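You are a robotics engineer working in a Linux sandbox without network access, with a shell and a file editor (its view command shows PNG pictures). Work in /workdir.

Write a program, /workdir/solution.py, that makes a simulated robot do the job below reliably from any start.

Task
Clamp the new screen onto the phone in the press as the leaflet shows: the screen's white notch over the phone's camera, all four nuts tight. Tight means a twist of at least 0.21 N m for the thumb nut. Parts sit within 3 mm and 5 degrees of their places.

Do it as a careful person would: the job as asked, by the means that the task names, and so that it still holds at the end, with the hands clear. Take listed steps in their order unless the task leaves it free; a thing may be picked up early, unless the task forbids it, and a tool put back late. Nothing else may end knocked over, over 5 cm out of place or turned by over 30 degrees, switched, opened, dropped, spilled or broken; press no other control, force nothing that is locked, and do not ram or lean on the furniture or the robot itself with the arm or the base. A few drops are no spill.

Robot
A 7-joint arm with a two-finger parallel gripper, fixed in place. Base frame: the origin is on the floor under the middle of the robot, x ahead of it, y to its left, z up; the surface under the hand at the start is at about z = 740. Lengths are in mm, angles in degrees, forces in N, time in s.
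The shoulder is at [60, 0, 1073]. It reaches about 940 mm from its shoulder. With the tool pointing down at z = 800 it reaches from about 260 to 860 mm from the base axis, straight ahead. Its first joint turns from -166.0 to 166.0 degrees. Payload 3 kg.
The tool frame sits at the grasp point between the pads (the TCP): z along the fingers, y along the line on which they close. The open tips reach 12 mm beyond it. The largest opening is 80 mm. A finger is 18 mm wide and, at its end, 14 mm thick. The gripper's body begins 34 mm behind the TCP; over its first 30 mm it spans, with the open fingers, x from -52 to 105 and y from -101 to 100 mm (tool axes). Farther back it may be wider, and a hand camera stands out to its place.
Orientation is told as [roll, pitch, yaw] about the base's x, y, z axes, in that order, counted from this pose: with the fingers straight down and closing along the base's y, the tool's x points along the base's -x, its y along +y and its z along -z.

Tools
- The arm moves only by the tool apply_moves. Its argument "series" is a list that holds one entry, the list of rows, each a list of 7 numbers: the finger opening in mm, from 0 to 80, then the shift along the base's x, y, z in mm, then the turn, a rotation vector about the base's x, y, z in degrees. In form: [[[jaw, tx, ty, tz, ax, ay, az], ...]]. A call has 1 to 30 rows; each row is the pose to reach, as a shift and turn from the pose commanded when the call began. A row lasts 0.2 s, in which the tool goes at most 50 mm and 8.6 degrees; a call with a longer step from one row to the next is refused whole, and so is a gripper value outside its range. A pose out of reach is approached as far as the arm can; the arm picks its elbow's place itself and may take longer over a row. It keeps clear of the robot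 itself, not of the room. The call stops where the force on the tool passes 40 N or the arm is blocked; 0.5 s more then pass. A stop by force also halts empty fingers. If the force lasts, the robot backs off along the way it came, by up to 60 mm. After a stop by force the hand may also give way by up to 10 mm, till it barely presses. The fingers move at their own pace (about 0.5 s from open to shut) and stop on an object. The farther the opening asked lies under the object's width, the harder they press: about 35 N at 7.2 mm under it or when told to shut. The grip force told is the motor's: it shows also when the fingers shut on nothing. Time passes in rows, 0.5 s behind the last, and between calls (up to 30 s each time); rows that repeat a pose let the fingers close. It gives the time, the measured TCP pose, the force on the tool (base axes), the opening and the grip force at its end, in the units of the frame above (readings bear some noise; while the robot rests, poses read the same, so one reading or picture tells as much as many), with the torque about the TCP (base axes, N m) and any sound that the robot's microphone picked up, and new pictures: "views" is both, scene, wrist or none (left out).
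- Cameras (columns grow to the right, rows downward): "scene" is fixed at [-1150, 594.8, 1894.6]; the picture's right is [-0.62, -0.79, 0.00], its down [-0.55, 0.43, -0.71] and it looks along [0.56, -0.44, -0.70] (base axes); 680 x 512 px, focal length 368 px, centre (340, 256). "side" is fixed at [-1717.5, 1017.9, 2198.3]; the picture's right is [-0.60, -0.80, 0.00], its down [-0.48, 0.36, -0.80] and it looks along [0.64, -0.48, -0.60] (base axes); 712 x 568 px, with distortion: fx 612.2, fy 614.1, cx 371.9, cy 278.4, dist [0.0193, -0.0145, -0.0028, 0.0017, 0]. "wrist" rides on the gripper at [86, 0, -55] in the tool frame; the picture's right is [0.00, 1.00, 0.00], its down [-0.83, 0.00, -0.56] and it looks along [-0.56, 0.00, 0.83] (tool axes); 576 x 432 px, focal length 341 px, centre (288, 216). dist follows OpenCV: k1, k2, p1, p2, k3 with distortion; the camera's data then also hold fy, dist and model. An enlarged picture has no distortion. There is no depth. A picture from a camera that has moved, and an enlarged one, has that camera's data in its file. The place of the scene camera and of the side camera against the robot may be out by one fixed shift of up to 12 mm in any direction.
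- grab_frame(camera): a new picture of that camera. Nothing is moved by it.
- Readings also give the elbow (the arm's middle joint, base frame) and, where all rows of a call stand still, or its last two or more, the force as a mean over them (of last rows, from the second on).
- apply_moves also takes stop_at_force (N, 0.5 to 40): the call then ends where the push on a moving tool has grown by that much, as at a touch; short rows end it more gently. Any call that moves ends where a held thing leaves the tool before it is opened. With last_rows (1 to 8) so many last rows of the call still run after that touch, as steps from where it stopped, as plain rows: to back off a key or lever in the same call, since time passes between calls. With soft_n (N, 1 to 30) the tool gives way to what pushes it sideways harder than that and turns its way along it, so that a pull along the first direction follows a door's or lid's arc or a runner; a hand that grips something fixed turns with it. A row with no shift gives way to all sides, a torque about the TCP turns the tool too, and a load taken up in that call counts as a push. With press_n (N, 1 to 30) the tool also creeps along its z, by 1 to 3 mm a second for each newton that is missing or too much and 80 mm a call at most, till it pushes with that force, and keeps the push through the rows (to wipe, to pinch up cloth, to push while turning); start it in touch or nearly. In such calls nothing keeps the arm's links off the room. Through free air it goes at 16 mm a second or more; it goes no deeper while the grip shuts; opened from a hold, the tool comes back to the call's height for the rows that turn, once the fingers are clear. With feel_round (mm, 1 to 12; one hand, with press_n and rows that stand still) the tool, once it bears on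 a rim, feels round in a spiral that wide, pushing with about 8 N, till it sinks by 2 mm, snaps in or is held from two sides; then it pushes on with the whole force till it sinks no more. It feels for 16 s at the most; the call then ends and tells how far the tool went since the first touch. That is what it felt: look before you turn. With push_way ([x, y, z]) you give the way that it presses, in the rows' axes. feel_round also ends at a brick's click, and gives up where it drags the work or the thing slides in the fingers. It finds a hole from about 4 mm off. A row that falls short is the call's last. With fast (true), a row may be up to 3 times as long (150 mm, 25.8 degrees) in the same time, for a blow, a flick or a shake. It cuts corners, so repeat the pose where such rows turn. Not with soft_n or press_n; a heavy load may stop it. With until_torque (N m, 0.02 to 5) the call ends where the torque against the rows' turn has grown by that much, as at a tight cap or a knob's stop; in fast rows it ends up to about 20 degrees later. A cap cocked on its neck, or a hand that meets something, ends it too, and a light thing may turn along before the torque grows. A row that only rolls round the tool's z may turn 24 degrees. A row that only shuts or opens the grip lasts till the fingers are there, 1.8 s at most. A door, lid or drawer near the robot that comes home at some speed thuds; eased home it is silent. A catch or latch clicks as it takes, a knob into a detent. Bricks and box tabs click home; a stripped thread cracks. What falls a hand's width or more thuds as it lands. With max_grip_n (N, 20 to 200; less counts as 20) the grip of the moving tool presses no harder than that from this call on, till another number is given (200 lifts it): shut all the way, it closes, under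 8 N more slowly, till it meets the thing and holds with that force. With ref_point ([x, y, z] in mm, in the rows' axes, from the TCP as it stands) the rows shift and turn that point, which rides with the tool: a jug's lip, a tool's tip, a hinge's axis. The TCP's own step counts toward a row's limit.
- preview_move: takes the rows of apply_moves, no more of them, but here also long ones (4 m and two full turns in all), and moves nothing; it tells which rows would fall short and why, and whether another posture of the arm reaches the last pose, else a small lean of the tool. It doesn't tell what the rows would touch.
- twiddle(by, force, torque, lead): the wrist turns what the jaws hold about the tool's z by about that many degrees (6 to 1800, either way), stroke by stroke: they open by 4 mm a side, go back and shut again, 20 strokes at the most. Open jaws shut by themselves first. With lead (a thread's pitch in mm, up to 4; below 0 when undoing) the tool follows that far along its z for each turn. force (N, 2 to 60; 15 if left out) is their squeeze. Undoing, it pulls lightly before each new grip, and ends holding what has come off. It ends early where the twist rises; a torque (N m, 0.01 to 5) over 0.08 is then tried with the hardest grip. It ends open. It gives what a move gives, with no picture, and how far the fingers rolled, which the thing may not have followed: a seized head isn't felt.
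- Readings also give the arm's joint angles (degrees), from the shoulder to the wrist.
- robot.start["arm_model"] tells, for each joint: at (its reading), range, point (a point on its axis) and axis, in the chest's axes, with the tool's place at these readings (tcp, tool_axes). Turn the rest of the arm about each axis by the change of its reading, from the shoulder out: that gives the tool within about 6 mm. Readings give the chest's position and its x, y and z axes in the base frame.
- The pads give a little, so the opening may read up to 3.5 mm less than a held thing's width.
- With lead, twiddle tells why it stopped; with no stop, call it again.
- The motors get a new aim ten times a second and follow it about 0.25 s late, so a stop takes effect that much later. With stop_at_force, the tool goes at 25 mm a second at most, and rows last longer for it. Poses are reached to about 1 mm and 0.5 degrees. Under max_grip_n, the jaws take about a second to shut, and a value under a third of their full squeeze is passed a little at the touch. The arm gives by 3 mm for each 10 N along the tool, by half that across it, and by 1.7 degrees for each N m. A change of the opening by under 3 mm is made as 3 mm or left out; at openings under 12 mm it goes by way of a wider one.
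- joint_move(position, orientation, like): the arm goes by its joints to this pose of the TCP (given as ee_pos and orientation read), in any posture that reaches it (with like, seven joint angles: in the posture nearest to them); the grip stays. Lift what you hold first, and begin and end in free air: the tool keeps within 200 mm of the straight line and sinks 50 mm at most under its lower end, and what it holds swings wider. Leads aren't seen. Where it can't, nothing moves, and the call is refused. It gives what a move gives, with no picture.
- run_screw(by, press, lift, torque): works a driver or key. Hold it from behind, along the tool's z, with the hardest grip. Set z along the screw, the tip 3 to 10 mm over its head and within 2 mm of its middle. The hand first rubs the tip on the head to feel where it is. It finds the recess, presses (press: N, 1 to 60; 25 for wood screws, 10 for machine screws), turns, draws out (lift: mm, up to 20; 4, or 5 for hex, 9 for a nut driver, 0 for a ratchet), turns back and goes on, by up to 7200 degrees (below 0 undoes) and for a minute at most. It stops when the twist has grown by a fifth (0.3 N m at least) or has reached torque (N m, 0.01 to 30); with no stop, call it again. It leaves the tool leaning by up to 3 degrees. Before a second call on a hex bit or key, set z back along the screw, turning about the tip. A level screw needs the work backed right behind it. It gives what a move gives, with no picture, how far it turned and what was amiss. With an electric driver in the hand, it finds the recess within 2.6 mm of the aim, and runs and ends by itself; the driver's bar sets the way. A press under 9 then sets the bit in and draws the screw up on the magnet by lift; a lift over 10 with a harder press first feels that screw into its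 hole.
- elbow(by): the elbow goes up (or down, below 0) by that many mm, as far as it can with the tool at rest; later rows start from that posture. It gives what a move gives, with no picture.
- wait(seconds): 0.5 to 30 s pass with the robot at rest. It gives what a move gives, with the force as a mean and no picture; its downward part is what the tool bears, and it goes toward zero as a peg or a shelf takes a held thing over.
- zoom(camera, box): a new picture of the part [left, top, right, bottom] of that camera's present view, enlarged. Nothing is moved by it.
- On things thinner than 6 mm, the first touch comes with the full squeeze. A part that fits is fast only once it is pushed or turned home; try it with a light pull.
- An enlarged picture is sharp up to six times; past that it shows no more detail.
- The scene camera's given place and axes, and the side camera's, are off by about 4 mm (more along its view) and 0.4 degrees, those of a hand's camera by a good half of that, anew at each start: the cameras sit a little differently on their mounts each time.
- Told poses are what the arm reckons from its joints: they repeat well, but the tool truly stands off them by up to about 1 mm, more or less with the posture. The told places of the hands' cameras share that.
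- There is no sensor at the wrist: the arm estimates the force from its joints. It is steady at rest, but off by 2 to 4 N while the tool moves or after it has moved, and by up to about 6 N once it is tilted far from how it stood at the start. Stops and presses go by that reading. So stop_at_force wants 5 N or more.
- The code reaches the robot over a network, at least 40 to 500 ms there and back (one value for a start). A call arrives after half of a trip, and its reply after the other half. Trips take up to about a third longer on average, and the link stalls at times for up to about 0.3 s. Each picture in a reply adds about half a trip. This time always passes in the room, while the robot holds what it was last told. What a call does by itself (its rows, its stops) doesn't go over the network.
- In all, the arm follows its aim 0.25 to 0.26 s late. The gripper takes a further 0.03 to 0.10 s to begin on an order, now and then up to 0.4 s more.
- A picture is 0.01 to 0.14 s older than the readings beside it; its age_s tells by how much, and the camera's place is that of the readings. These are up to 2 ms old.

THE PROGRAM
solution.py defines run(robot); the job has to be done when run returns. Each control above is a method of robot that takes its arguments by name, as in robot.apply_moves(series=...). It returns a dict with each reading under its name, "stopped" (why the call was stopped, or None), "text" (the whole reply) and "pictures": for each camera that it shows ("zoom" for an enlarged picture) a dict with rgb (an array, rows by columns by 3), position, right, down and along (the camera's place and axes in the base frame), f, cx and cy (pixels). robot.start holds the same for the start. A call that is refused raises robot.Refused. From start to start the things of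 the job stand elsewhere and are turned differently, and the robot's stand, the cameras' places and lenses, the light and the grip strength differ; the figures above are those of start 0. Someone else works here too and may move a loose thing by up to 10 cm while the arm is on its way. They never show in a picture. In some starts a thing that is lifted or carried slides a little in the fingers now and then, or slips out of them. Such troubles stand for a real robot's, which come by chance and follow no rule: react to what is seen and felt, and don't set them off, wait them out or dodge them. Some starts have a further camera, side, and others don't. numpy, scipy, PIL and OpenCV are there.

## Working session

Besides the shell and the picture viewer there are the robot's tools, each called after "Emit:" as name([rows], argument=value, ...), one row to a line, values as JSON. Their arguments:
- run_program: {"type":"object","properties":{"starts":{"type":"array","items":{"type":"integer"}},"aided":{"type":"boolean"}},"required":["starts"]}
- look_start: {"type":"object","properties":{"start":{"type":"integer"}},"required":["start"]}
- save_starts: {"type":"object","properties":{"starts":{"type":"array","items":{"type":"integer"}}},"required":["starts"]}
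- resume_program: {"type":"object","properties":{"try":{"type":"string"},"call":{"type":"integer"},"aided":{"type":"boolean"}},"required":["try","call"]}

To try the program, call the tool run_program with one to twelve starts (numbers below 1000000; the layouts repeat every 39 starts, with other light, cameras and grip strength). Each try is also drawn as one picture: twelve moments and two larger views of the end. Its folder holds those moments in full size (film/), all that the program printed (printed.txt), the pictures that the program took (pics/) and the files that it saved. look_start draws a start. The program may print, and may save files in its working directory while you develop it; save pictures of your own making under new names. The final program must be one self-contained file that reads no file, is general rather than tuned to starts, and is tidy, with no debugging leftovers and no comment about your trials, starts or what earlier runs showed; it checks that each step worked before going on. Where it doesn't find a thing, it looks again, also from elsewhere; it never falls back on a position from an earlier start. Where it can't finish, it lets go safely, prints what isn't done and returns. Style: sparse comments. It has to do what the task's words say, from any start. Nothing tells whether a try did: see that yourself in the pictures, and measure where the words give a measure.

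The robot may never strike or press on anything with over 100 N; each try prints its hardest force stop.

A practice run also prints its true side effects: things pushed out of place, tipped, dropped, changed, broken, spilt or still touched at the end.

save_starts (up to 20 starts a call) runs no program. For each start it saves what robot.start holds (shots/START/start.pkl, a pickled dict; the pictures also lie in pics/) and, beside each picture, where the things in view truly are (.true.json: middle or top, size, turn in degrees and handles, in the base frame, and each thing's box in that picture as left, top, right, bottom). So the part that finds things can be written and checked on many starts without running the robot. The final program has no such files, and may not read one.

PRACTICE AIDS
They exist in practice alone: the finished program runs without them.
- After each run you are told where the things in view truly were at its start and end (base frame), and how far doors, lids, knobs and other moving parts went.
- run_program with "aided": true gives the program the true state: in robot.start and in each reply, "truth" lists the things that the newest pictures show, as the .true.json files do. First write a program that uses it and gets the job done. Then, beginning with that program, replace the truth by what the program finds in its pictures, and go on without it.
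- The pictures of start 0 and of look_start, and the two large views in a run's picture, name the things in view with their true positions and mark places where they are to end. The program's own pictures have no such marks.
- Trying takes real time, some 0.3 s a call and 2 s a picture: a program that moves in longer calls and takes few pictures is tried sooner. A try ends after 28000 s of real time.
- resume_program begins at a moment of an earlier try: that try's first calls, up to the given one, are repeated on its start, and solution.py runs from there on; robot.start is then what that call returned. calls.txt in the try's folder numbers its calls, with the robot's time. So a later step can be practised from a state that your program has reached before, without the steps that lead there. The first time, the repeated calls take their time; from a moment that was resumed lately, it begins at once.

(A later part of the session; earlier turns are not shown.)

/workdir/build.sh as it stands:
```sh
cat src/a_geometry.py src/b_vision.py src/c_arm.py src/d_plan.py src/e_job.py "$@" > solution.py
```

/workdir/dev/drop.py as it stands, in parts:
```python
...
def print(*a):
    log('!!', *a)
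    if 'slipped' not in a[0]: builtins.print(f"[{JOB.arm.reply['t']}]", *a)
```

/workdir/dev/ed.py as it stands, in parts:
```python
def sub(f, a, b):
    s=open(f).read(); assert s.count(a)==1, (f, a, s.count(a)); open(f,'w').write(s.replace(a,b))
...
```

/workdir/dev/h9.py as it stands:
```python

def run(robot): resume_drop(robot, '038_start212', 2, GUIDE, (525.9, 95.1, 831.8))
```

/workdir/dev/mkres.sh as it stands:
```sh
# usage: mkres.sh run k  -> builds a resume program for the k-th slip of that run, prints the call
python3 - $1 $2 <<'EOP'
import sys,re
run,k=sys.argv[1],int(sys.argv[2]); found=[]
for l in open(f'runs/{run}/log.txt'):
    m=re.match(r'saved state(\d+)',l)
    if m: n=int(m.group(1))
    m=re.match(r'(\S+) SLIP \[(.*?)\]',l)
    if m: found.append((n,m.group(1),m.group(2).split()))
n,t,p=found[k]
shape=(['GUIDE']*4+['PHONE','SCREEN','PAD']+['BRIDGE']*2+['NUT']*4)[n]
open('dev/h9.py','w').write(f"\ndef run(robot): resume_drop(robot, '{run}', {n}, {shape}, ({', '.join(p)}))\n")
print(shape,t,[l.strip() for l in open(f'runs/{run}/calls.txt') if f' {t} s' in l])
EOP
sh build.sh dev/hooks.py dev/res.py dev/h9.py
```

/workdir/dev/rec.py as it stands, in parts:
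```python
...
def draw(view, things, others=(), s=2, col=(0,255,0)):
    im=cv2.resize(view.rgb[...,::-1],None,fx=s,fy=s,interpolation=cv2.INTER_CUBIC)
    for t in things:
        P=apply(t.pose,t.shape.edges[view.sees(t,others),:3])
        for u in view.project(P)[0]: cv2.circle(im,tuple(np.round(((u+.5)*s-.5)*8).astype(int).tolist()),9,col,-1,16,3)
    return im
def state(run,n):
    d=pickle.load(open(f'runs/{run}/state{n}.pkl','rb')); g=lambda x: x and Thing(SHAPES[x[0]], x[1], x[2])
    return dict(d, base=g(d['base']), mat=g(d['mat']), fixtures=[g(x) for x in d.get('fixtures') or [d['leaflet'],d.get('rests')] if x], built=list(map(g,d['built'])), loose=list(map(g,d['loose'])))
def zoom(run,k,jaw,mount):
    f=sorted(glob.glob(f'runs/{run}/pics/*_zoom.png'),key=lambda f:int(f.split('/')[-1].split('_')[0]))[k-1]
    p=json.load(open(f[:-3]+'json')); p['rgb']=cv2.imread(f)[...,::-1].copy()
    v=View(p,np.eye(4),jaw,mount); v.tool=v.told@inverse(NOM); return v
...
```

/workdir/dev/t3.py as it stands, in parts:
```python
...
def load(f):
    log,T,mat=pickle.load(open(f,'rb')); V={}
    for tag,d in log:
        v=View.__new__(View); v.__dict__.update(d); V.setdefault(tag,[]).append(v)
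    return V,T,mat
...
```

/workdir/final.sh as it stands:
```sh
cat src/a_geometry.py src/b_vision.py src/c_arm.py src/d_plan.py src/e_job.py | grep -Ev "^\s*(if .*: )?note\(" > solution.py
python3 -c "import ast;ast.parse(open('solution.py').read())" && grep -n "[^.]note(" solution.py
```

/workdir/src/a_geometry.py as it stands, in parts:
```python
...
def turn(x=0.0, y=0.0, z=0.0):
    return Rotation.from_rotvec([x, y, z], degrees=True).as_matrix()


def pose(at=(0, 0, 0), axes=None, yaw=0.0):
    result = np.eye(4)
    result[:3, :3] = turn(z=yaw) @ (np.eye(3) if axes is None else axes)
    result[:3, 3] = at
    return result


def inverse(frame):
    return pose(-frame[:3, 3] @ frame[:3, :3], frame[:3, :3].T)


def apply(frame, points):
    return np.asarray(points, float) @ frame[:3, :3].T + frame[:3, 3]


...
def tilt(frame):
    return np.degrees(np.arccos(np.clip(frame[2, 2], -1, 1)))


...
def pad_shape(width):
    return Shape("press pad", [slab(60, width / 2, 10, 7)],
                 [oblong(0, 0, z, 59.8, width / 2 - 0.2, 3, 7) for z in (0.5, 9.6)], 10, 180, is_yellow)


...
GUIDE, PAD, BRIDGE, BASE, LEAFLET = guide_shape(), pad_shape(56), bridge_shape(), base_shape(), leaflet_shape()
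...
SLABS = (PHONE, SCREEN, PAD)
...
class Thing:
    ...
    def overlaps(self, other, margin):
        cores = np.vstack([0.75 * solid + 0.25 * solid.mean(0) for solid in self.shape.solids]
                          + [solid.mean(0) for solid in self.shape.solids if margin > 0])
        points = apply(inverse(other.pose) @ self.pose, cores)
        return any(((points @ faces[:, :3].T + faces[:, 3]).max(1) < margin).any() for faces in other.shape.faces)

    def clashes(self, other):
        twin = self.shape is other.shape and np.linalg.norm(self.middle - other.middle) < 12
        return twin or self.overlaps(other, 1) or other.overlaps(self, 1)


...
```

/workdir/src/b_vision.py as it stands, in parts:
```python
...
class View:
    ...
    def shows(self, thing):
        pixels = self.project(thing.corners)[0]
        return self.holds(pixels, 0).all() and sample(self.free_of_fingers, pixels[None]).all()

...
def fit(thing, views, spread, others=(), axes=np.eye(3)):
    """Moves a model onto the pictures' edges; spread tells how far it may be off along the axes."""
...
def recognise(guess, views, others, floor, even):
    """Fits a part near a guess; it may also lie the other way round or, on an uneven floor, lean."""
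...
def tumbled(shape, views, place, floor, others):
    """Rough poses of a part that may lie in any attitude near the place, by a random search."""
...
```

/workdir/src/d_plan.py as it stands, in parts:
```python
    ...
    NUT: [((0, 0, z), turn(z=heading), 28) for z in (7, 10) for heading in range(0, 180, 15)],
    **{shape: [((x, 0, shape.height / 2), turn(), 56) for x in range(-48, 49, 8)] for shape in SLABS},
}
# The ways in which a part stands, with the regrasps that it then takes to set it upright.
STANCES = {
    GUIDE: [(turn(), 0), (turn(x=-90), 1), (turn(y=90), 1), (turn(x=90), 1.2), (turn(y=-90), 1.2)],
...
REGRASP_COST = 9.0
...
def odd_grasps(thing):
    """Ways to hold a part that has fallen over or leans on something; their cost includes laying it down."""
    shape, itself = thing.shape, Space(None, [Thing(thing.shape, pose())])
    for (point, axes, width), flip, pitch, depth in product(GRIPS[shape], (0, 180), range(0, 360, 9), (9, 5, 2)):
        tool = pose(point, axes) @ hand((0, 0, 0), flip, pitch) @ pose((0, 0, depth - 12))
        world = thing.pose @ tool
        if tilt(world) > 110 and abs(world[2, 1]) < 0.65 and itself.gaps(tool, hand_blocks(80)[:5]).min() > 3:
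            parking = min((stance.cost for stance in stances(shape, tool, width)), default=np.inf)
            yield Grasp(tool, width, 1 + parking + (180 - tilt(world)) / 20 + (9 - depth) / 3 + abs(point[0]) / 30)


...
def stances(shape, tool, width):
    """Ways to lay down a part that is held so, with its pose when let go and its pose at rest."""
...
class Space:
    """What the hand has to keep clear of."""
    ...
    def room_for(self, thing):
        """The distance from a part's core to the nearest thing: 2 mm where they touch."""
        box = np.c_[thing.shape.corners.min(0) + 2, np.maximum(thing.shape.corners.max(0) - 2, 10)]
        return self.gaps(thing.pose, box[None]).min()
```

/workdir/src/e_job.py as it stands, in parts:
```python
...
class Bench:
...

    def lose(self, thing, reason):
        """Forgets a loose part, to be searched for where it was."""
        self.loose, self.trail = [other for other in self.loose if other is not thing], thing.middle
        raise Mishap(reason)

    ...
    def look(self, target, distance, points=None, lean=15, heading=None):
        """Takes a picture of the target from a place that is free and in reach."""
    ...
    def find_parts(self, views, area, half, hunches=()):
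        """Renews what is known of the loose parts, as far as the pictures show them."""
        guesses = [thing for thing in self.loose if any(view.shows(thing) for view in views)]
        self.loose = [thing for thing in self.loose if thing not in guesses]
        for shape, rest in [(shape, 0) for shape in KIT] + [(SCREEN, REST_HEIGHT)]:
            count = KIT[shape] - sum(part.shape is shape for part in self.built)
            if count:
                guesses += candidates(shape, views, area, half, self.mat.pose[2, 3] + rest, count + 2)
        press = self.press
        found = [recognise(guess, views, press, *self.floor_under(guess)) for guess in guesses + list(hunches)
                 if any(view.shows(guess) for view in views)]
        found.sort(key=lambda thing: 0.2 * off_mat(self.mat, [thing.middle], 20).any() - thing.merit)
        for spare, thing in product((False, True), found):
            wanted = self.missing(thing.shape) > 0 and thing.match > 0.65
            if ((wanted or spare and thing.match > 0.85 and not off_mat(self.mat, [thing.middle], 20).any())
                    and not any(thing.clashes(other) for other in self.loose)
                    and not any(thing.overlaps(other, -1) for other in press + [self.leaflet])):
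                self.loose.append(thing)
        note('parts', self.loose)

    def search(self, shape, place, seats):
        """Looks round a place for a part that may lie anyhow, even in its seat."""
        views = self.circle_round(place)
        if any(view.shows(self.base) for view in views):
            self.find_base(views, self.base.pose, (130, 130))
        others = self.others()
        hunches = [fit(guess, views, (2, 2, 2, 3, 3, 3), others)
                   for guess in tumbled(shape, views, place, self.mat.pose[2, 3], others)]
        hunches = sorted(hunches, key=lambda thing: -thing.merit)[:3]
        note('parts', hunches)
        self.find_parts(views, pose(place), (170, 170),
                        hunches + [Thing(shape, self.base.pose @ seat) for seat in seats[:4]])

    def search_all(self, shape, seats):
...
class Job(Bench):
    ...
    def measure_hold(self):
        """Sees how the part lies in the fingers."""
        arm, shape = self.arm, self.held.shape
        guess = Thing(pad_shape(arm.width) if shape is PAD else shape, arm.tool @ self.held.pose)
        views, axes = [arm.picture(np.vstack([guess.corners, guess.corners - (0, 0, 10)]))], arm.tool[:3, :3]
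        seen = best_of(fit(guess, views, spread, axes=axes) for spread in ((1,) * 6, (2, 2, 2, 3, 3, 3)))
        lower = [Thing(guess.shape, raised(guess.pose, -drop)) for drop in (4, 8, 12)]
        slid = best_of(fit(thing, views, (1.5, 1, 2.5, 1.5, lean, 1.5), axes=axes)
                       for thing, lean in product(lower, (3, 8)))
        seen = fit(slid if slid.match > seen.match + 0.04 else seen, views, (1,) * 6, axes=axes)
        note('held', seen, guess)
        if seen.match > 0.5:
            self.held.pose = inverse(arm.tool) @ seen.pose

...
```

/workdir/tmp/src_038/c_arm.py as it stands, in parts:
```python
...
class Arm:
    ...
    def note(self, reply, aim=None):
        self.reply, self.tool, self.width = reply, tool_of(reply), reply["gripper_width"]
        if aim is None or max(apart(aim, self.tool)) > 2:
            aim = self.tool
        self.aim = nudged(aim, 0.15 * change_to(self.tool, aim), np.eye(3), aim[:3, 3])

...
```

View /workdir/runs/042_start237/film.png

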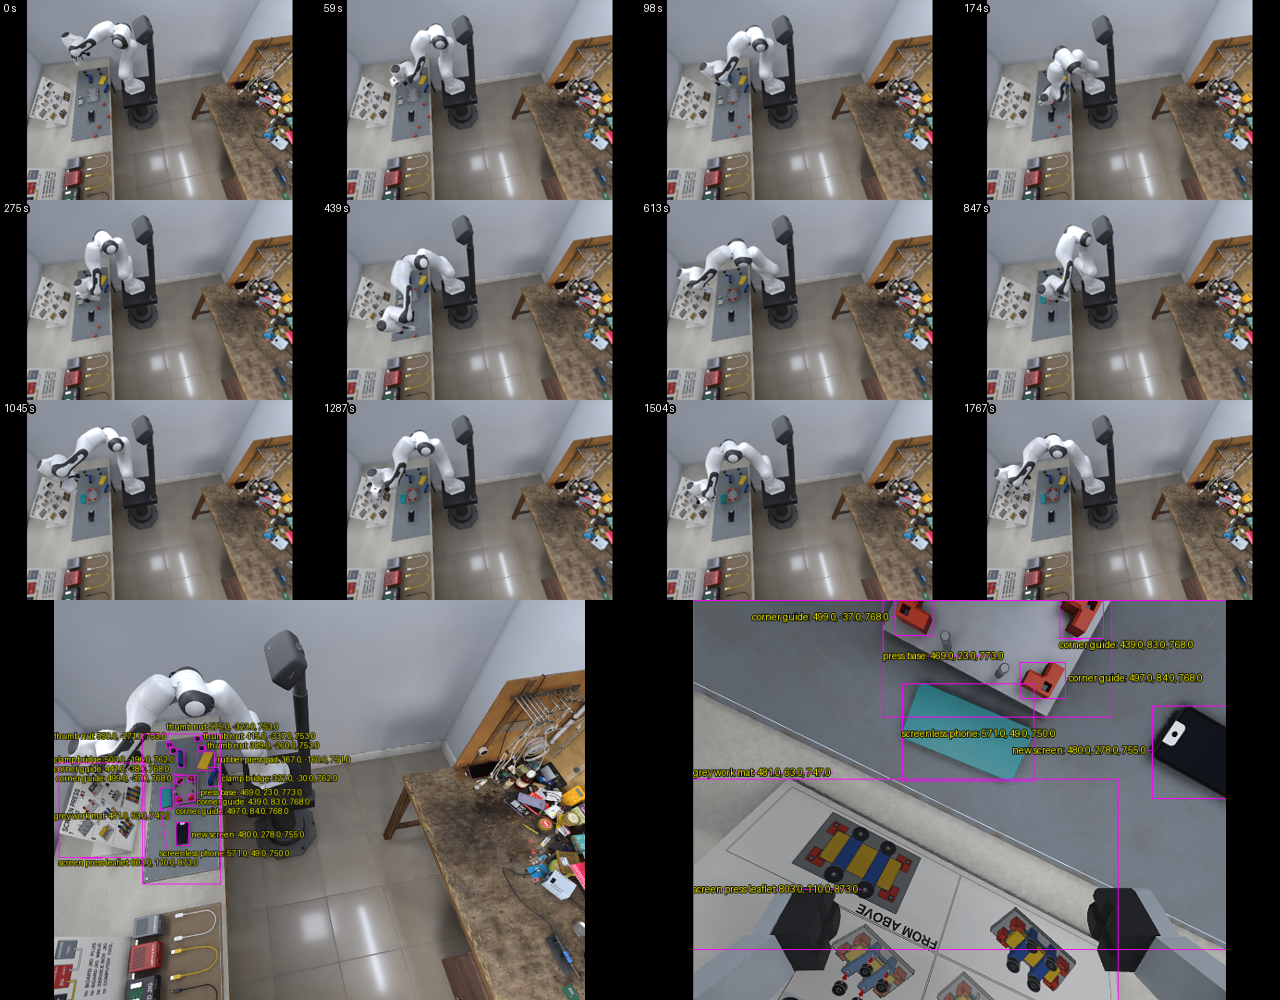

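```bash
cd /workdir && grep -n "#" runs/042_start237/log.txt | awk -F'#' '{print $2, substr($1,1,40)}' | tail -8; cat dev/res.py; awk '/SLIP/{n++} n>=7' runs/042_start249/log.txt | sed -E 's/(nut|guide|phone|screen|bridge)\[[^]]*\][0-9.\/]* ?//g' | cut -c1-200 | head -120
```

```text
53 102:539.9   hover: match 0.95 at [452.79
53 105:550.2   park: match 1.00 at [452.99 
54 106:555.9   held: match 0.99 at [451.74 
56 109:575.9   hover: match 0.95 at [453.58
57 112:589.1   held: match 0.93 at [440.58 
58 113:589.1   base: match 0.93 at [468.91 
59 115:602.9   check: match 0.95 at [439.33
61 121:619.7   hover: match 1.00 at [596.92

def resume_drop(robot, run, n, shape, place):
    job = load_state(robot, f'/workdir/runs/{run}/state{n}.pkl')
    alike = [t for t in job.loose if t.shape is shape]
    job.loose.remove(min(alike, key=lambda t: np.linalg.norm(t.middle - job.base.middle)))
    job.trail = np.array(place, float); job.arm.move(raised(job.arm.aim, 50), pace=15.0)
    seats = {GUIDE: [pose((*(PEG - 6.5) * way, PLATE), yaw=bearing(way) - 45) for way in QUADRANTS],
             PHONE: job.phone_seats(), SCREEN: job.built and [raised(job.built[-1].pose, PHONE.height)],
             PAD: job.built and [raised(job.built[-1].pose, SCREEN.height) @ pose(yaw=yaw) for yaw in (0, 180)],
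             BRIDGE: [pose((x, 0, PLATE), yaw=yaw) for x in (-STUD[0], STUD[0]) for yaw in (90, -90)],
             NUT: [pose((*STUD * way, STUD_TOP - 3), yaw=yaw) for yaw in range(0, 360, 40) for way in QUADRANTS]}[shape]
    try:
        job.install(shape, seats); print('DONE')
    except Stuck as e:
        print('STUCK', e)
848.2 SLIP [607.5  69.4 834. ] w 65.5 DEV: the held thing left the tool
!! Trying again: the press pad slipped out of the fingers.
868.1 parts: pad[660, 14, 775]0.81/65 pad[660, 14, 775]0.80/65 pad[660, 14, 774]0.79/65
868.1 parts: pad[660, 14, 775]0.80/65
868.1 PLAN press pad cost inf
868.1 ASIDE [ 65.11 -62.14   0.  ] top True tilt 180 cost 85.1 at [659.74  14.   814.06]
898.7   drawn: off [ -7.25   6.64 -34.16] [-0.2  -0.1   0.06] F [-1.3, 0.8, 1.7] w 0.0 23.1 q7 -11.9 
904.1 parts: 
!! Trying again: the press pad was not seen where it had been.
921.6 parts: pad[659, 14, 773]0.94/63 pad[659, 14, 773]0.93/64 pad[659, 14, 773]0.93/64
921.6 parts: 
948.3 parts: 
969.7 parts: 
991.1 parts: pad[660, 14, 774]0.80/63 pad[660, 14, 774]0.78/64 pad[660, 14, 774]0.76/64
991.1 parts: pad[660, 14, 774]0.76/64
991.1 PLAN press pad cost inf
991.1 ASIDE [ 65.09 -62.15   0.  ] top True tilt 164 cost 87.2 at [656.34  13.79 815.35]
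1021.6   drawn: off [ -7.03   6.46 -37.05] [0.09 0.2  0.2 ] F [-0.7, 1.2, 2.1] w 0.0 23.4 q7 -31.6 
1027.4 parts: 
!! Trying again: the press pad was not seen where it had been.
1045.2 parts: pad[660, 13, 773]0.91/60 pad[660, 13, 773]0.90/60 pad[660, 13, 773]0.89/60
1045.2 parts: 
1071.9 parts: 
1093.1 parts: 
1093.1 UNWIND [30.9, -7.4, -53.3, 129.0, -8.8, 59.6, -17.3]
1117.6 parts: pad[660, 14, 774]0.85/60 pad[660, 14, 774]0.84/60 pad[660, 14, 774]0.84/60
1117.6 parts: pad[660, 14, 774]0.84/60
1117.6 PLAN press pad cost inf
1117.6 ASIDE [ 65.08 -62.17   0.  ] top True tilt 164 cost 88.5 at [663.21  13.78 814.29]
1148.1   drawn: off [ -7.99   7.18 -45.09] [-0.19 -0.   -0.15] F [-0.7, 1.1, 1.0] w 0.0 21.5 q7 -1.4 
1153.6 parts: 
!! Trying again: the press pad was not seen where it had been.
1171.1 parts: pad[659, 13, 772]0.96/60 pad[659, 13, 773]0.91/60 pad[659, 13, 773]0.91/60
1171.1 parts: 
1198.7 parts: 
1219.8 parts: 
1240.4 parts: pad[660, 14, 774]0.85/60 pad[660, 14, 773]0.84/60 pad[660, 14, 774]0.84/60
1240.4 parts: pad[660, 14, 774]0.84/60
1240.4 PLAN press pad cost inf
1240.4 ASIDE [ 65.1  -62.14   0.  ] top True tilt 180 cost 93.0 at [659.91  13.95 812.22]
1273.9   drawn: off [ -7.51   6.79 -31.72] [-0.    0.1   0.07] F [-1.5, 1.1, 1.4] w 0.0 20.9 q7 73.6 
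1281.2 parts: 
!! Trying again: the press pad was not seen where it had been.
1298.7 parts: pad[660, 13, 773]0.92/60 pad[660, 13, 773]0.92/60 pad[660, 13, 773]0.92/60
1298.7 parts: 
1325.7 parts: 
1346.7 parts: 
1368.3 parts: pad[660, 14, 773]0.86/59 pad[660, 14, 773]0.86/59 pad[660, 14, 773]0.85/60
1368.3 parts: pad[660, 14, 773]0.86/59
1368.3 PLAN press pad cost inf
1368.3 ASIDE [ 65.07 -62.17   0.  ] top True tilt 180 cost 95.3 at [660.14  13.66 811.97]
1395.4   drawn: off [ -7.11   6.61 -38.67] [-0.1 -0.1 -0. ] F [-0.8, 1.8, 1.1] w 0.0 19.7 q7 -181.3 
1404.8 parts: 
!! Trying again: the press pad was not seen where it had been.
1422.4 parts: pad[660, 13, 773]0.90/60 pad[660, 13, 773]0.90/60 pad[660, 13, 773]0.90/60
1422.4 parts: 
1448.3 parts: 
1469.8 parts: 
1469.8 UNWIND [38.4, -9.2, -60.3, 128.9, -11.2, 60.1, -15.5]
1494.3 parts: pad[660, 14, 774]0.87/59 pad[660, 14, 774]0.85/59 pad[660, 14, 774]0.84/59
1494.3 parts: pad[660, 14, 774]0.85/59
1494.3 PLAN press pad cost inf
1494.3 ASIDE [ 65.1  -62.15   0.  ] top True tilt 148 cost 94.4 at [653.74  13.78 815.2 ]
1526.4     stop: stopped in row 21: the force on the tool passed its limit at 40 N (the readings are from after the stop); the  [707.4, -38.7, 783.8] [0.2, 0.8, 2.0]
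1526.4   drawn: off [-11.44   9.67 -31.4 ] [-0.2   1.2  -0.33] F [0.2, 0.8, 2.0] w 0.0 0.1 q7 -37.5 stopped in row 21: the force on the tool passed its limit at 40 N (the
1532.7 parts: 
!! Trying again: the press pad was not seen where it had been.
1550.2 parts: pad[660, 13, 773]0.92/60 pad[660, 13, 773]0.92/60 pad[660, 13, 773]0.92/60
1550.2 parts: 
1576.5 parts: 
1597.7 parts: 
1617.9 parts: pad[660, 14, 774]0.84/59 pad[660, 14, 773]0.82/59 pad[660, 14, 773]0.80/59
1617.9 parts: pad[660, 14, 774]0.84/59
1617.9 PLAN press pad cost inf
1617.9 ASIDE [ 65.07 -62.18   0.  ] top True tilt 148 cost 96.5 at [666.53  13.78 815.15]
1649.2   drawn: off [ -6.8    6.7  -47.75] [-0.25 -0.   -0.24] F [-1.7, 1.7, 0.8] w 0.0 22.5 q7 -12.3 
1654.8 parts: 
!! Trying again: the press pad was not seen where it had been.
1672.4 parts: pad[660, 13, 774]0.90/60 pad[660, 13, 773]0.89/60 pad[660, 13, 773]0.89/60
1672.4 parts: 
1699.1 parts: 
1719.7 parts: 
1719.7 UNWIND [46.8, -12.2, -68.1, 128.6, -14.5, 60.9, -13.0]
1745.4 parts: pad[660, 14, 772]0.85/59 pad[660, 14, 773]0.84/59 pad[660, 14, 773]0.84/59
1745.4 parts: pad[660, 14, 773]0.84/59
1745.4 PLAN press pad cost inf
1745.4 ASIDE [ 65.09 -62.16   0.  ] top True tilt 164 cost 100.9 at [660.08  10.52 813.99]
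1777.7   drawn: off [ -6.97   6.73 -32.39] [-0.2  -0.    0.08] F [-0.8, 0.9, 2.2] w 0.0 21.3 q7 63.7 
1785.1 parts: 
!! Trying again: the press pad was not seen where it had been.
1802.5 parts: pad[660, 13, 772]0.92/60 pad[660, 13, 772]0.92/60 pad[660, 13, 772]0.92/60
1802.5 parts: 
1829.4 parts: 
1850.6 parts: 
1871.7 parts: pad[660, 14, 774]0.85/59 pad[660, 14, 774]0.84/59 pad[660, 14, 773]0.84/59
1871.7 parts: pad[660, 14, 773]0.84/59
1871.7 PLAN press pad cost inf
1871.7 ASIDE [-0.23 10.    0.  ] top False tilt 180 cost 101.9 at [673.95 -60.08 778.59]
1894.5   drawn: off [0.37 5.29 0.11] [-0.2  -0.    0.19] F [-0.1, -1.8, 0.6] w 0.0 22.2 q7 -94.5 
1900.7 parts: pad[661, 23, 773]0.94/56
1900.7 PLAN press pad cost inf
1900.7 ASIDE [ 65.99 -61.2    0.  ] top True tilt 148 cost 86.9 at [660.54  28.97 809.7 ]
1916.5     stop: stopped in row 7: the force on the tool changed by as much as was asked; the commanded pose now lies on the ro [660.2, 28.5, 812.0] [0.9, 1.2, 3.2]
1923.7   drawn: off [ -6.73   6.43 -24.2 ] [-0.1   0.08 -0.11] F [0.4, 0.6, 0.3] w 0.0 19.2 q7 101.3 
1931.6 parts: 
!! Trying again: the press pad was not seen where it had been.
1948.9 parts: pad[661, 22, 772]0.92/55 pad[661, 22, 772]0.91/55 pad[661, 22, 772]0.91/55
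1948.9 parts: 
1975.4 parts: 
1996.9 parts: 
2018.2 parts: pad[661, 23, 772]0.89/55 pad[661, 23, 772]0.86/55 pad[661, 23, 772]0.84/55
2018.2 parts: pad[661, 23, 772]0.89/55
2018.2 PLAN press pad cost inf
2018.2 ASIDE [ 65.98 -61.21   0.  ] top True tilt 148 cost 99.0 at [661.01  28.88 809.2 ]
2052.4   drawn: off [ -7.29   6.73 -29.  ] [-0.01  0.17  0.05] F [0.6, 0.6, 1.9] w 0.0 22.6 q7 87.3 
2054.5 UNWIND [50.3, 59.7, -53.7, 99.9, 18.6, 43.8, 86.2]
2064.5 parts: 
!! Trying again: the press pad was not seen where it had been.
2081.4 parts: pad[661, 22, 771]0.92/55 pad[661, 22, 771]0.92/55 pad[661, 22, 771]0.92/55
2081.4 parts: 
```

```bash
cd /workdir && ls runs/042_start249/ && grep -n "zoom" runs/042_start249/calls.txt | awk '{n++; print n, $0}' | awk '$0 ~ / (8[56][0-9]|9[0-2][0-9])\./' | head -20
```

```text
calls.txt
end.pkl
film
film.png
log.txt
pics
printed.txt
solution.py
state0.pkl
state1.pkl
state2.pkl
state3.pkl
state4.pkl
state5.pkl
state6.pkl
stuck6.pkl
83 393:393 857.8 s zoom
84 396:396 863.0 s zoom
85 399:399 868.5 s zoom
86 409:409 904.5 s zoom
87 412:412 911.1 s zoom
88 415:415 916.6 s zoom
89 418:418 922.1 s zoom
```

```bash
cd /workdir && cat > dev/x1.py <<'EOF'
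exec(open('dev/rec.py').read())
run='042_start249'
S=state(run,6); mount=S['mount']
d=pickle.load(open(f'runs/{run}/stuck6.pkl','rb'))
base=S['base']; press=[base]+[Thing(p.shape, base.pose@p.pose) for p in S['built']]
floor=S['mat'].pose[2,3]
for ks in ((83,84,85),(87,88,89)):
    views=[zoom(run,k,80,mount) for k in ks]
    others=press+[t for t in S['loose'] if t.shape is not PAD]
    h=[fit(g,views,(2,2,2,3,3,3),others) for g in tumbled(PAD,views,np.array([650,14,800.]),floor,others)]
    h=sorted(h,key=lambda t:-t.merit)[:3]
    for g in h:
        r=recognise(g,views,press,floor,True)
        print(g.middle,round(g.match,2),round(tilt(g.pose)),'bottom',round(g.bottom-floor,1),'->',r.middle,round(r.match,2),round(tilt(r.pose)),[v.shows(g) for v in views],[r.overlaps(o,-1) for o in press], apply(inverse(base.pose),r.middle))
    ims=[cv2.resize(draw(v,[h[0]]),(576,432)) for v in views]
cv2.imwrite('tmp/v1.png',np.hstack(ims))
EOF
python3 dev/x1.py
```

```text
[659.69  14.02 774.71] 0.8 65 bottom 0.2 -> [659.71  14.   774.62] 0.8 65 [False, True, True] [False, False, False, False, False, False, False] [-51.72 -69.53  28.02]
[659.76  13.99 774.37] 0.78 65 bottom -0.1 -> [659.75  13.99 774.43] 0.78 65 [False, True, True] [False, False, False, False, False, False, False] [-51.72 -69.56  27.83]
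[659.75  13.99 774.4 ] 0.78 65 bottom 0.0 -> [659.74  13.99 774.52] 0.79 65 [False, True, True] [False, False, False, False, False, False, False] [-51.72 -69.55  27.93]
[659.01  13.59 773.07] 0.94 64 bottom -1.0 -> [659.11  13.47 773.59] 0.93 63 [False, False, False] [False, False, False, False, False, False, False] [-52.35 -69.03  26.99]
[659.    13.61 772.96] 0.93 64 bottom -1.1 -> [659.11  13.46 773.58] 0.93 63 [False, False, False] [False, False, False, False, False, False, False] [-52.36 -69.03  26.98]
[659.03  13.58 773.1 ] 0.93 63 bottom -1.0 -> [659.12  13.46 773.58] 0.93 63 [False, False, False] [False, False, False, False, False, False, False] [-52.35 -69.05  26.99]
```

View /workdir/tmp/v1.png

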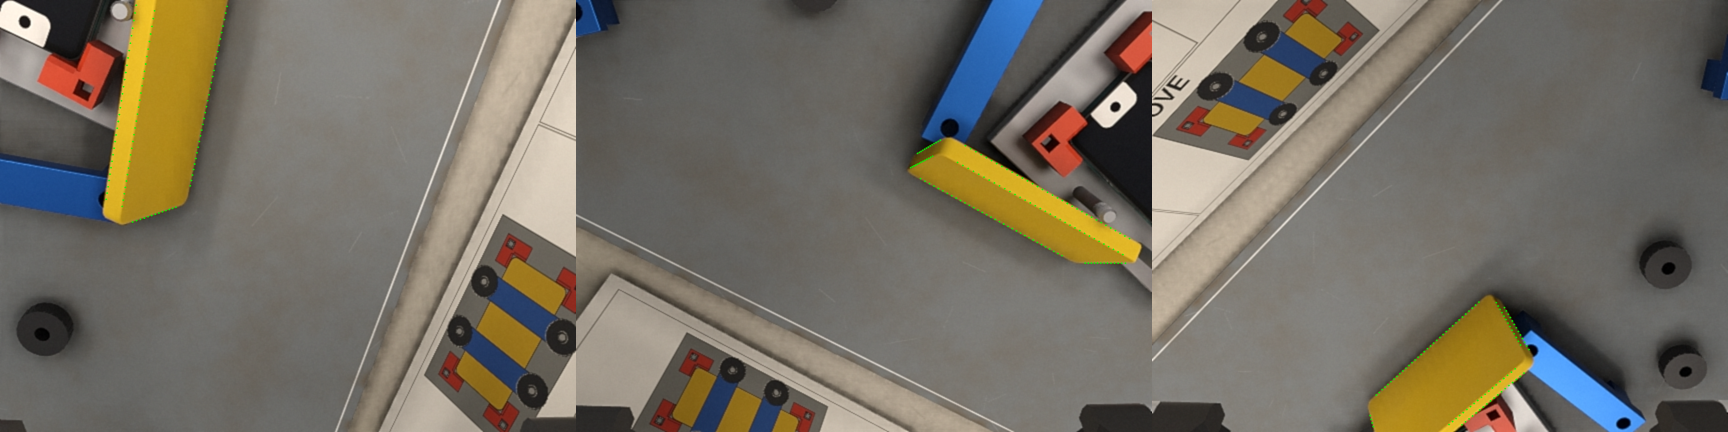

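```bash
cd /workdir && cp -r src tmp/src_042 && cat dev/ed.py && python3 - <<'EOF'
exec(open('dev/ed.py').read())
sub(D,'''    **{shape: [((x, 0, shape.height / 2), turn(), 56) for x in range(-48, 49, 8)] for shape in SLABS},
''','''    **{shape: [((x, 0, shape.height / 2), turn(), 56) for x in range(-48, 49, 8)]
       + [((x, y, shape.height / 2), turn(x=90), shape.height) for x in range(-48, 49, 16) for y in (-20, 20)]
       for shape in SLABS},
''')
sub(D,'''            parking = min((stance.cost for stance in stances(shape, tool, width)), default=np.inf)
''','''            parking = min((stance.cost for stance in stances(shape, tool, width)),
                          default=REGRASP_COST if width == shape.height < 12 else np.inf)  # a slab falls flat
''')
sub(E,'''                    and not any(thing.clashes(other) for other in self.loose)
''','''                    and self.can_stand(thing) and not any(thing.clashes(other) for other in self.loose)
''')
sub(E,'''    def lose(self, thing, reason):''','''    def can_stand(self, thing):
        """A flat part can lean steeply only on something."""
        return (thing.shape not in SLABS or tilt(thing.pose) < 40
                or Space(None, self.press + self.loose).room_for(thing) < 12)

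    def lose(self, thing, reason):''')
sub(E,'''        note('parts', hunches)
''','''        note('parts', hunches)
        if hunches[0].match > 0.75 and not any(view.shows(hunches[0]) for view in views):
            views.append(self.look(hunches[0].middle, 330))
''')
EOF
sh dev/mkres.sh 042_start249 6
```

```text
def sub(f, a, b):
    s=open(f).read(); assert s.count(a)==1, (f, a, s.count(a)); open(f,'w').write(s.replace(a,b))
def between(f, a, b, new):
    s=open(f).read(); i=s.index(a); j=s.index(b,i); open(f,'w').write(s[:i]+new+s[j:])
A,B,C,D,E=(f'src/{n}.py' for n in ('a_geometry','b_vision','c_arm','d_plan','e_job'))
PAD 848.2 ['388 848.2 s apply_moves']
```

Emit:
resume_program(try="042_start249", call=388, aided=true)

```text
start 249: the program ran to its end; ended at 974 s after 52 calls; force stops 0; side effects: none; picture: runs/043_start249/film.png
truly, at the start (base frame, mm): press base middle [600.0, 79.0, 773.0], turned 79.0 degrees; corner guide middle [480.0, 102.0, 756.0], turned -180.0 degrees; corner guide middle [485.0, 232.0, 756.0], turned -27.0 degrees; corner guide middle [451.0, 525.0, 755.0], turned 154.0 degrees; corner guide middle [651.0, 511.0, 756.0], turned -25.0 degrees; screenless phone middle [753.0, 279.0, 750.0], turned -74.0 degrees; new screen middle [630.0, 345.0, 755.0], turned -90.0 degrees; rubber press pad middle [735.0, -85.0, 751.0], turned -93.0 degrees; clamp bridge middle [600.0, -45.0, 762.0], turned -86.0 degrees; clamp bridge middle [713.0, -256.0, 762.0], turned 42.0 degrees; thumb nut middle [548.0, -99.0, 753.0], turned 101.0 degrees; thumb nut middle [500.0, -265.0, 753.0], turned -5.0 degrees; thumb nut middle [617.0, -135.0, 753.0], turned -162.0 degrees; thumb nut middle [477.0, -195.0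, 753.0], turned -45.0 degrees; grey work mat middle [630.0, 130.0, 747.0], turned -90.0 degrees
truly, at the end (base frame, mm): press base middle [600.0, 79.0, 773.0], turned 79.0 degrees; corner guide middle [640.0, 133.0, 768.0], turned -11.0 degrees; corner guide middle [617.0, 14.0, 768.0], turned -103.0 degrees; corner guide middle [561.0, 24.0, 768.0], turned 170.0 degrees; corner guide middle [583.0, 144.0, 768.0], turned 79.0 degrees; screenless phone middle [600.0, 79.0, 762.0], turned -100.0 degrees; new screen middle [600.0, 78.0, 768.0], turned -101.0 degrees; rubber press pad middle [600.0, 79.0, 774.0], turned -101.0 degrees; clamp bridge middle [600.0, -46.0, 762.0], turned -85.0 degrees; clamp bridge middle [713.0, -256.0, 762.0], turned 42.0 degrees; thumb nut middle [548.0, -99.0, 753.0], turned 101.0 degrees; thumb nut middle [500.0, -265.0, 753.0], turned -5.0 degrees; thumb nut middle [617.0, -135.0, 753.0], turned -162.0 degrees; thumb nut middle [477.0, -195.0, 753.0], turned -45.0 degrees; grey work mat middle [630.0, 130.0, 747.0], turned -90.0 degrees; screen press leaflet middle [930.0, 40.0, 873.0], turned -93.0 degrees
[973.4] DONE
```

```bash
cd /workdir && sed -E 's/(nut|guide|phone|screen|bridge)\[[^]]*\][0-9.\/]* ?//g' runs/043_start249/log.txt | cut -c1-200; sh dev/mkres.sh 042_start237 4
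```

```text
saved state6.pkl 850.1
['stopped', 'text', '1.72 times; it has an f, cx and cy of its own', 'truth', 'pictures']
868.0 parts: pad[660, 14, 775]0.81/65 pad[660, 14, 774]0.80/65 pad[660, 14, 775]0.79/65
868.0 parts: pad[660, 14, 774]0.77/65
868.0 PLAN press pad cost 25.2 tips [-32.  15.   5.] pitch 90 tilt 25 open 24.0 twist 93 wd 441
886.2   hover: match 0.98 at [656.56  11.57 779.77] moved [-3.5  -2.36  5.69] [-0.21 -0.12 -0.53] err [-2.44 -3.43  6.77] yaw -89 tilt 65 #4
886.2 PLAN press pad cost 24.0 tips [-30.59  11.11   5.  ] pitch 90 tilt 26 open 24.0 twist 97 wd 440
892.0   hover: match 0.97 at [656.03  10.58 780.14] moved [-0.52 -0.99  0.36] [-0.14  0.14  0.01] err [-2.97 -4.42  7.14] yaw -89 tilt 65 #5
898.1   down: off [-0.15 -0.45  0.2 ] [0.03 0.13 0.2 ] F [0.4, -0.6, 3.0] w 24.0 0.0 q7 -109.2 
899.6   gripped: off [-0.25 -0.35  0.4 ] [-0.06  0.03  0.18] F [-0.7, -0.6, 4.9] w 9.1 29.0 q7 -109.3 
901.3   park: match 1.00 at [ 720.55 -115.89  774.79] moved [0. 0. 0.] [0. 0. 0.]  #5
922.5   held: match 0.74 at [ 720.07 -109.67  786.5 ] moved [ -0.71   5.94 -13.42] [0.91 1.14 2.71] err [-3.93  9.33 -4.5 ] yaw -179 tilt 66 #6
930.0 UNWIND [50.7, 52.1, -58.2, 114.7, 35.6, 29.6, -26.0]
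938.5 parts: pad[724, -98, 752]1.00 
938.5 PLAN press pad cost 2.0 tips [0. 0. 2.] pitch 0 tilt 0 open 70 twist 10 wd 593
945.0   hover: match 1.00 at [723.81 -98.   752.09] moved [-0.52  0.34  0.4 ] [ 0.   -0.    0.01] err [-0.19 -2.    1.09] yaw -178 tilt 0 #8
951.4   down: off [-0.21  0.1   0.31] [-0.2  -0.01  0.28] F [-1.2, 0.1, 1.3] w 70.0 0.1 q7 -10.3 
953.4   gripped: off [-0.41  0.2   0.41] [-0.2  -0.01 -0.22] F [-0.9, 0.1, 1.3] w 53.2 28.6 q7 -9.9 
960.9   held: match 1.00 at [601.13  76.51 819.53] moved [ 0.35 -1.36 -0.45] [-0.51 -0.24  0.46] err [ 0.13 -1.49  1.53] yaw -100 tilt 0 #9
960.9   base: match 0.86 at [600.61  77.44 773.85] moved [-0.41 -0.02  0.31] [-0.   -0.    0.05] err [ 0.61 -1.56  0.85] yaw 79 tilt 0 #10
968.5   seated: off [ 0.19 -0.16 -0.02] [-0.13  0.09  0.01] F [-0.9, -0.1, 4.8] w 53.2 28.8 q7 -59.0 
973.4   check: match 1.00 at [601.06  77.57 775.2 ] moved [0.45 0.12 0.35] [ 0.12 -0.15 -0.54] err [ 1.06 -1.43  1.2 ] yaw -101 tilt 0 #11
!! DONE
PHONE 635.9 ['295 635.9 s apply_moves']
```

```bash
cd /workdir && python3 - <<'EOF'
exec(open('dev/ed.py').read())
sub(E,'''        guess = Thing(pad_shape(arm.width) if shape is PAD else shape, arm.tool @ self.held.pose)
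''','''        guess = Thing(pad_shape(arm.width) if shape is PAD and arm.width > 40 else shape, arm.tool @ self.held.pose)
''')
EOF
sh dev/mkres.sh 042_start237 4
```

```text
PHONE 635.9 ['295 635.9 s apply_moves']
```

Emit:
resume_program(try="042_start237", call=295, aided=true)

```text
start 237: the program ran to its end; ended at 1093 s after 167 calls; force stops 0; side effects: none; picture: runs/044_start237/film.png
truly, at the start (base frame, mm): press base middle [469.0, 23.0, 773.0], turned -89.0 degrees; corner guide middle [310.0, 310.0, 756.0], turned -65.0 degrees; corner guide middle [405.0, 404.0, 756.0], turned -175.0 degrees; corner guide middle [441.0, 484.0, 756.0], turned 85.0 degrees; corner guide middle [350.0, 159.0, 756.0], turned -16.0 degrees; screenless phone middle [597.0, 75.0, 750.0], turned -84.0 degrees; new screen middle [480.0, 278.0, 755.0], turned -90.0 degrees; rubber press pad middle [367.0, -160.0, 751.0], turned -110.0 degrees; clamp bridge middle [322.0, -30.0, 762.0], turned -23.0 degrees; clamp bridge middle [503.0, -196.0, 762.0], turned 4.0 degrees; thumb nut middle [415.0, -337.0, 753.0], turned -90.0 degrees; thumb nut middle [550.0, -271.0, 753.0], turned 36.0 degrees; thumb nut middle [575.0, -323.0, 753.0], turned -10.0 degrees; thumb nut middle [389.0, -260.0, 753.0], turned -68.0 degrees; grey work mat middle [481.0, 63.0, 747.0], turned -90.0 degrees
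truly, at the end (base frame, mm): press base middle [469.0, 23.0, 773.0], turned -89.0 degrees; corner guide middle [497.0, 84.0, 768.0], turned 1.0 degrees; corner guide middle [499.0, -37.0, 768.0], turned -89.0 degrees; corner guide middle [439.0, 83.0, 768.0], turned 91.0 degrees; corner guide middle [441.0, -38.0, 768.0], turned -179.0 degrees; screenless phone middle [571.0, 49.0, 750.0], turned -85.0 degrees; new screen middle [480.0, 278.0, 755.0], turned -90.0 degrees; rubber press pad middle [367.0, -160.0, 751.0], turned -110.0 degrees; clamp bridge middle [322.0, -30.0, 762.0], turned -23.0 degrees; clamp bridge middle [503.0, -196.0, 762.0], turned 4.0 degrees; thumb nut middle [415.0, -337.0, 753.0], turned -90.0 degrees; thumb nut middle [550.0, -271.0, 753.0], turned 36.0 degrees; thumb nut middle [575.0, -323.0, 753.0], turned -10.0 degrees; thumb nut middle [389.0, -260.0, 753.0], turned -68.0 degrees
[1092.6] STUCK no phone was found
```

```bash
cd /workdir && sh final.sh; wc solution.py; awk 'length > 120 {print FILENAME": "FNR": "length}' solution.py; python3 - <<'EOF'
import ast,re,collections
src=open('solution.py').read(); tree=ast.parse(src)
names=collections.Counter(re.findall(r'[A-Za-z_]\w*',src))
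for n in ast.walk(tree):
    if isinstance(n,(ast.FunctionDef,ast.ClassDef)) and names[n.name]<2 and not n.name.startswith('__'): print('unused def',n.name)
    if isinstance(n,ast.Name) and isinstance(n.ctx,ast.Store) and names[n.id]<2 and n.id!='_': print('unused name',n.id,n.lineno)
    if isinstance(n,ast.Attribute) and isinstance(n.ctx,ast.Store) and names[n.attr]<2: print('unused attr',n.attr)
    if isinstance(n,(ast.Import,ast.ImportFrom)):
        for a in n.names:
            if names[a.asname or a.name]<2: print('unused import',a.name)
for f in ast.walk(tree):
    if isinstance(f,ast.FunctionDef):
        used={x.id for x in ast.walk(f) if isinstance(x,ast.Name) and isinstance(x.ctx,ast.Load)}
        for x in ast.walk(f):
            if isinstance(x,ast.Name) and isinstance(x.ctx,ast.Store) and x.id not in used and x.id!='_': print('unused local',f.name,x.id)
        for a in f.args.args:
            if a.arg not in used and a.arg!='self': print('unused arg',f.name,a.arg)
EOF
grep -n "#" solution.py; ls runs/036_start117/pics | head
```

```text
757:    def note(self, reply, aim=None):
 1698 10438 84989 solution.py
30:# Poses
91:# Models of the parts
258:# The other pose in which a part looks much the same.
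323:# Pictures
325:FIXED = 1e-3  # as a spread: this coordinate is known
428:        # How far a sample moves across its edge, as the picture shows it, when it is shifted by 1 mm.
508:    for other_way in leaning[1:]:  # a toppled part looks much the same both ways, so a change needs clear evidence
697:# The arm
766:            if np.linalg.norm(this - last) > 180:  # the turn has passed a half circle
824:        # The last joint may have ended at a limit, where the hand's heading alone would mislead.
852:# Planning
858:# For each part: where the fingertips go, the hand's heading there, and the width between them.
867:# For a part that lies anyhow: a point between the pads, the turn that lays y across it, and the width.
877:# The ways in which a part stands, with the regrasps that it then takes to set it upright.
884:# Nothing is known of the room beyond the mat's ends, so the hand keeps within these.
908:                          default=REGRASP_COST if width == shape.height < 12 else np.inf)  # a slab falls flat
1029:# Moving and finding things
1053:        self.built = []  # posed in the base's frame
1054:        self.held, self.held_width = None, 0.0  # posed in the tool frame
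1055:        self.trail = None  # where a part went astray
1056:        self.failures = []  # tool poses that did not work out for the part in hand
1325:# The job
1327:# The height on the base at which each part meets what guides it.
1330:SNUG, TIGHT = 0.15, 0.27  # N m; the latter has a margin over the 0.21 that is asked
1341:    home = None  # where the press stood before any nut was turned
1342:    tight = 0  # nuts that have borne the twist
1496:        if options and regrasps:  # the next grip has to bring it nearer to upright
1617:        # A grip draws the press along a little, so the hand errs toward where the press stood.
1655:        # The wrist springs back from a stop, so the last turn has none: the light squeeze limits its twist.
000_scene.json
000_scene.png
000_side.json
000_side.png
000_wrist.json
000_wrist.png
003_zoom.json
003_zoom.png
007_zoom.json
007_zoom.png
```

View /workdir/runs/036_start117/pics/003_zoom.png

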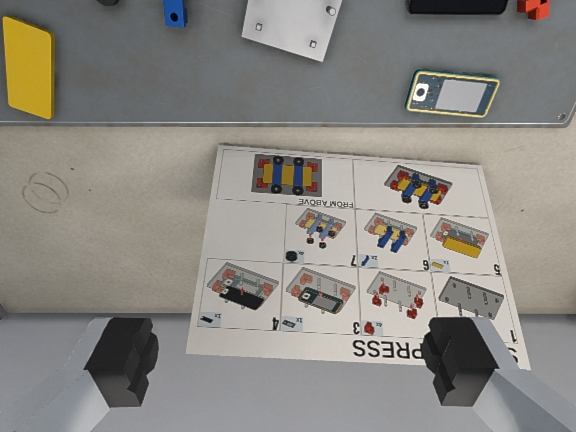

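```bash
cd /workdir && cat dev/tq.py; python3 dev/tq.py 037 | tail -50
```

```text
import re,glob,sys
for f in sorted(glob.glob(f'runs/{sys.argv[1]}_*/log.txt')):
    L=open(f).read().split('\n'); out=[]; grip=None; on=False
    for l in L:
        m=re.search(r'gripped:.* w \S+ (\S+)',l)
        if m: grip=m.group(1)
        if l.startswith('torque'): out.append('| T'+l.split()[1])
        m=re.search(r'fingers rolled: (\S+) \| strokes: (\d+)',l)
        if m: out.append(f"r{float(m.group(1)):.0f}/{m.group(2)}"+('R' if 'rose' in l else '')+('!'+l.split('sound')[1][:30] if 'sound' in l else ''))
        m=re.search(r'nut: match.* yaw (\S+)',l)
        if m: out.append('y'+m.group(1))
    print(f.split('/')[1][4:],grip,' '.join(out))
start118 29.9 r300/3 y-62 r1160/7 y-136 r689/6R y-127 r300/3 y-104 r1160/7 y177 r689/6R y-170 r300/3 y165 r1160/7 y83 r675/6R y103 r300/3 y-132 r1160/7 y149 r701/6R y169 y-126 r2/2R y170 r11/2R y-170 r2/2R y103 r15/2R y-121 r90/2 y152 r90/2 y-161 r90/2 y101 r90/2
start123 22.0 r300/3 y40 r1160/7 y-50 r682/6R y-27 r300/3 y-65 r1150/7 y-127 r725/6R y-118 r300/3 y24 r1160/7 y-46 r700/6R y-37 r300/3 y-21 r1160/7 y-87 r707/6R y-96 y-96 r0/2R y-27 r12/2R y-37 r59/2R y-117 r21/2R y-99 r90/2 y-31 r90/2 y-47 r90/2 y-124 r90/2
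start19 33.6 r300/3 y-109 r1170/7 y160 r685/6R y-170 r300/3 y5 r1170/7 y-89 r685/6R y-52 r300/3 y-32 r1170/7 y-129 r685/6R y-103 r300/3 y156 r1170/7 y66 r684/6R y91 y-52 r11/2R y-170 r2/2R y-103 r16/2R y91 r1/2R y-61 r90/2 y-175 r90/2 y-110 r90/2 y92 r90/2
start26 21.2 r300/3 y-10 r1170/7 y-105 r684/6R y-67 r300/3 y-36 r1170/7 y-113 r699/6R y-102 r300/3 y-168 r1170/7 y104 r696/6R y128 r300/3 y157 r1170/7 y66 r684/6R y97 y-67 r11/2R y97 r2/2R y127 r77/2R y-101 r90/2 y-109 r63/3R y-73 r90/2 y95 r90/2 y116 r90/2 y-111 r90/2
```

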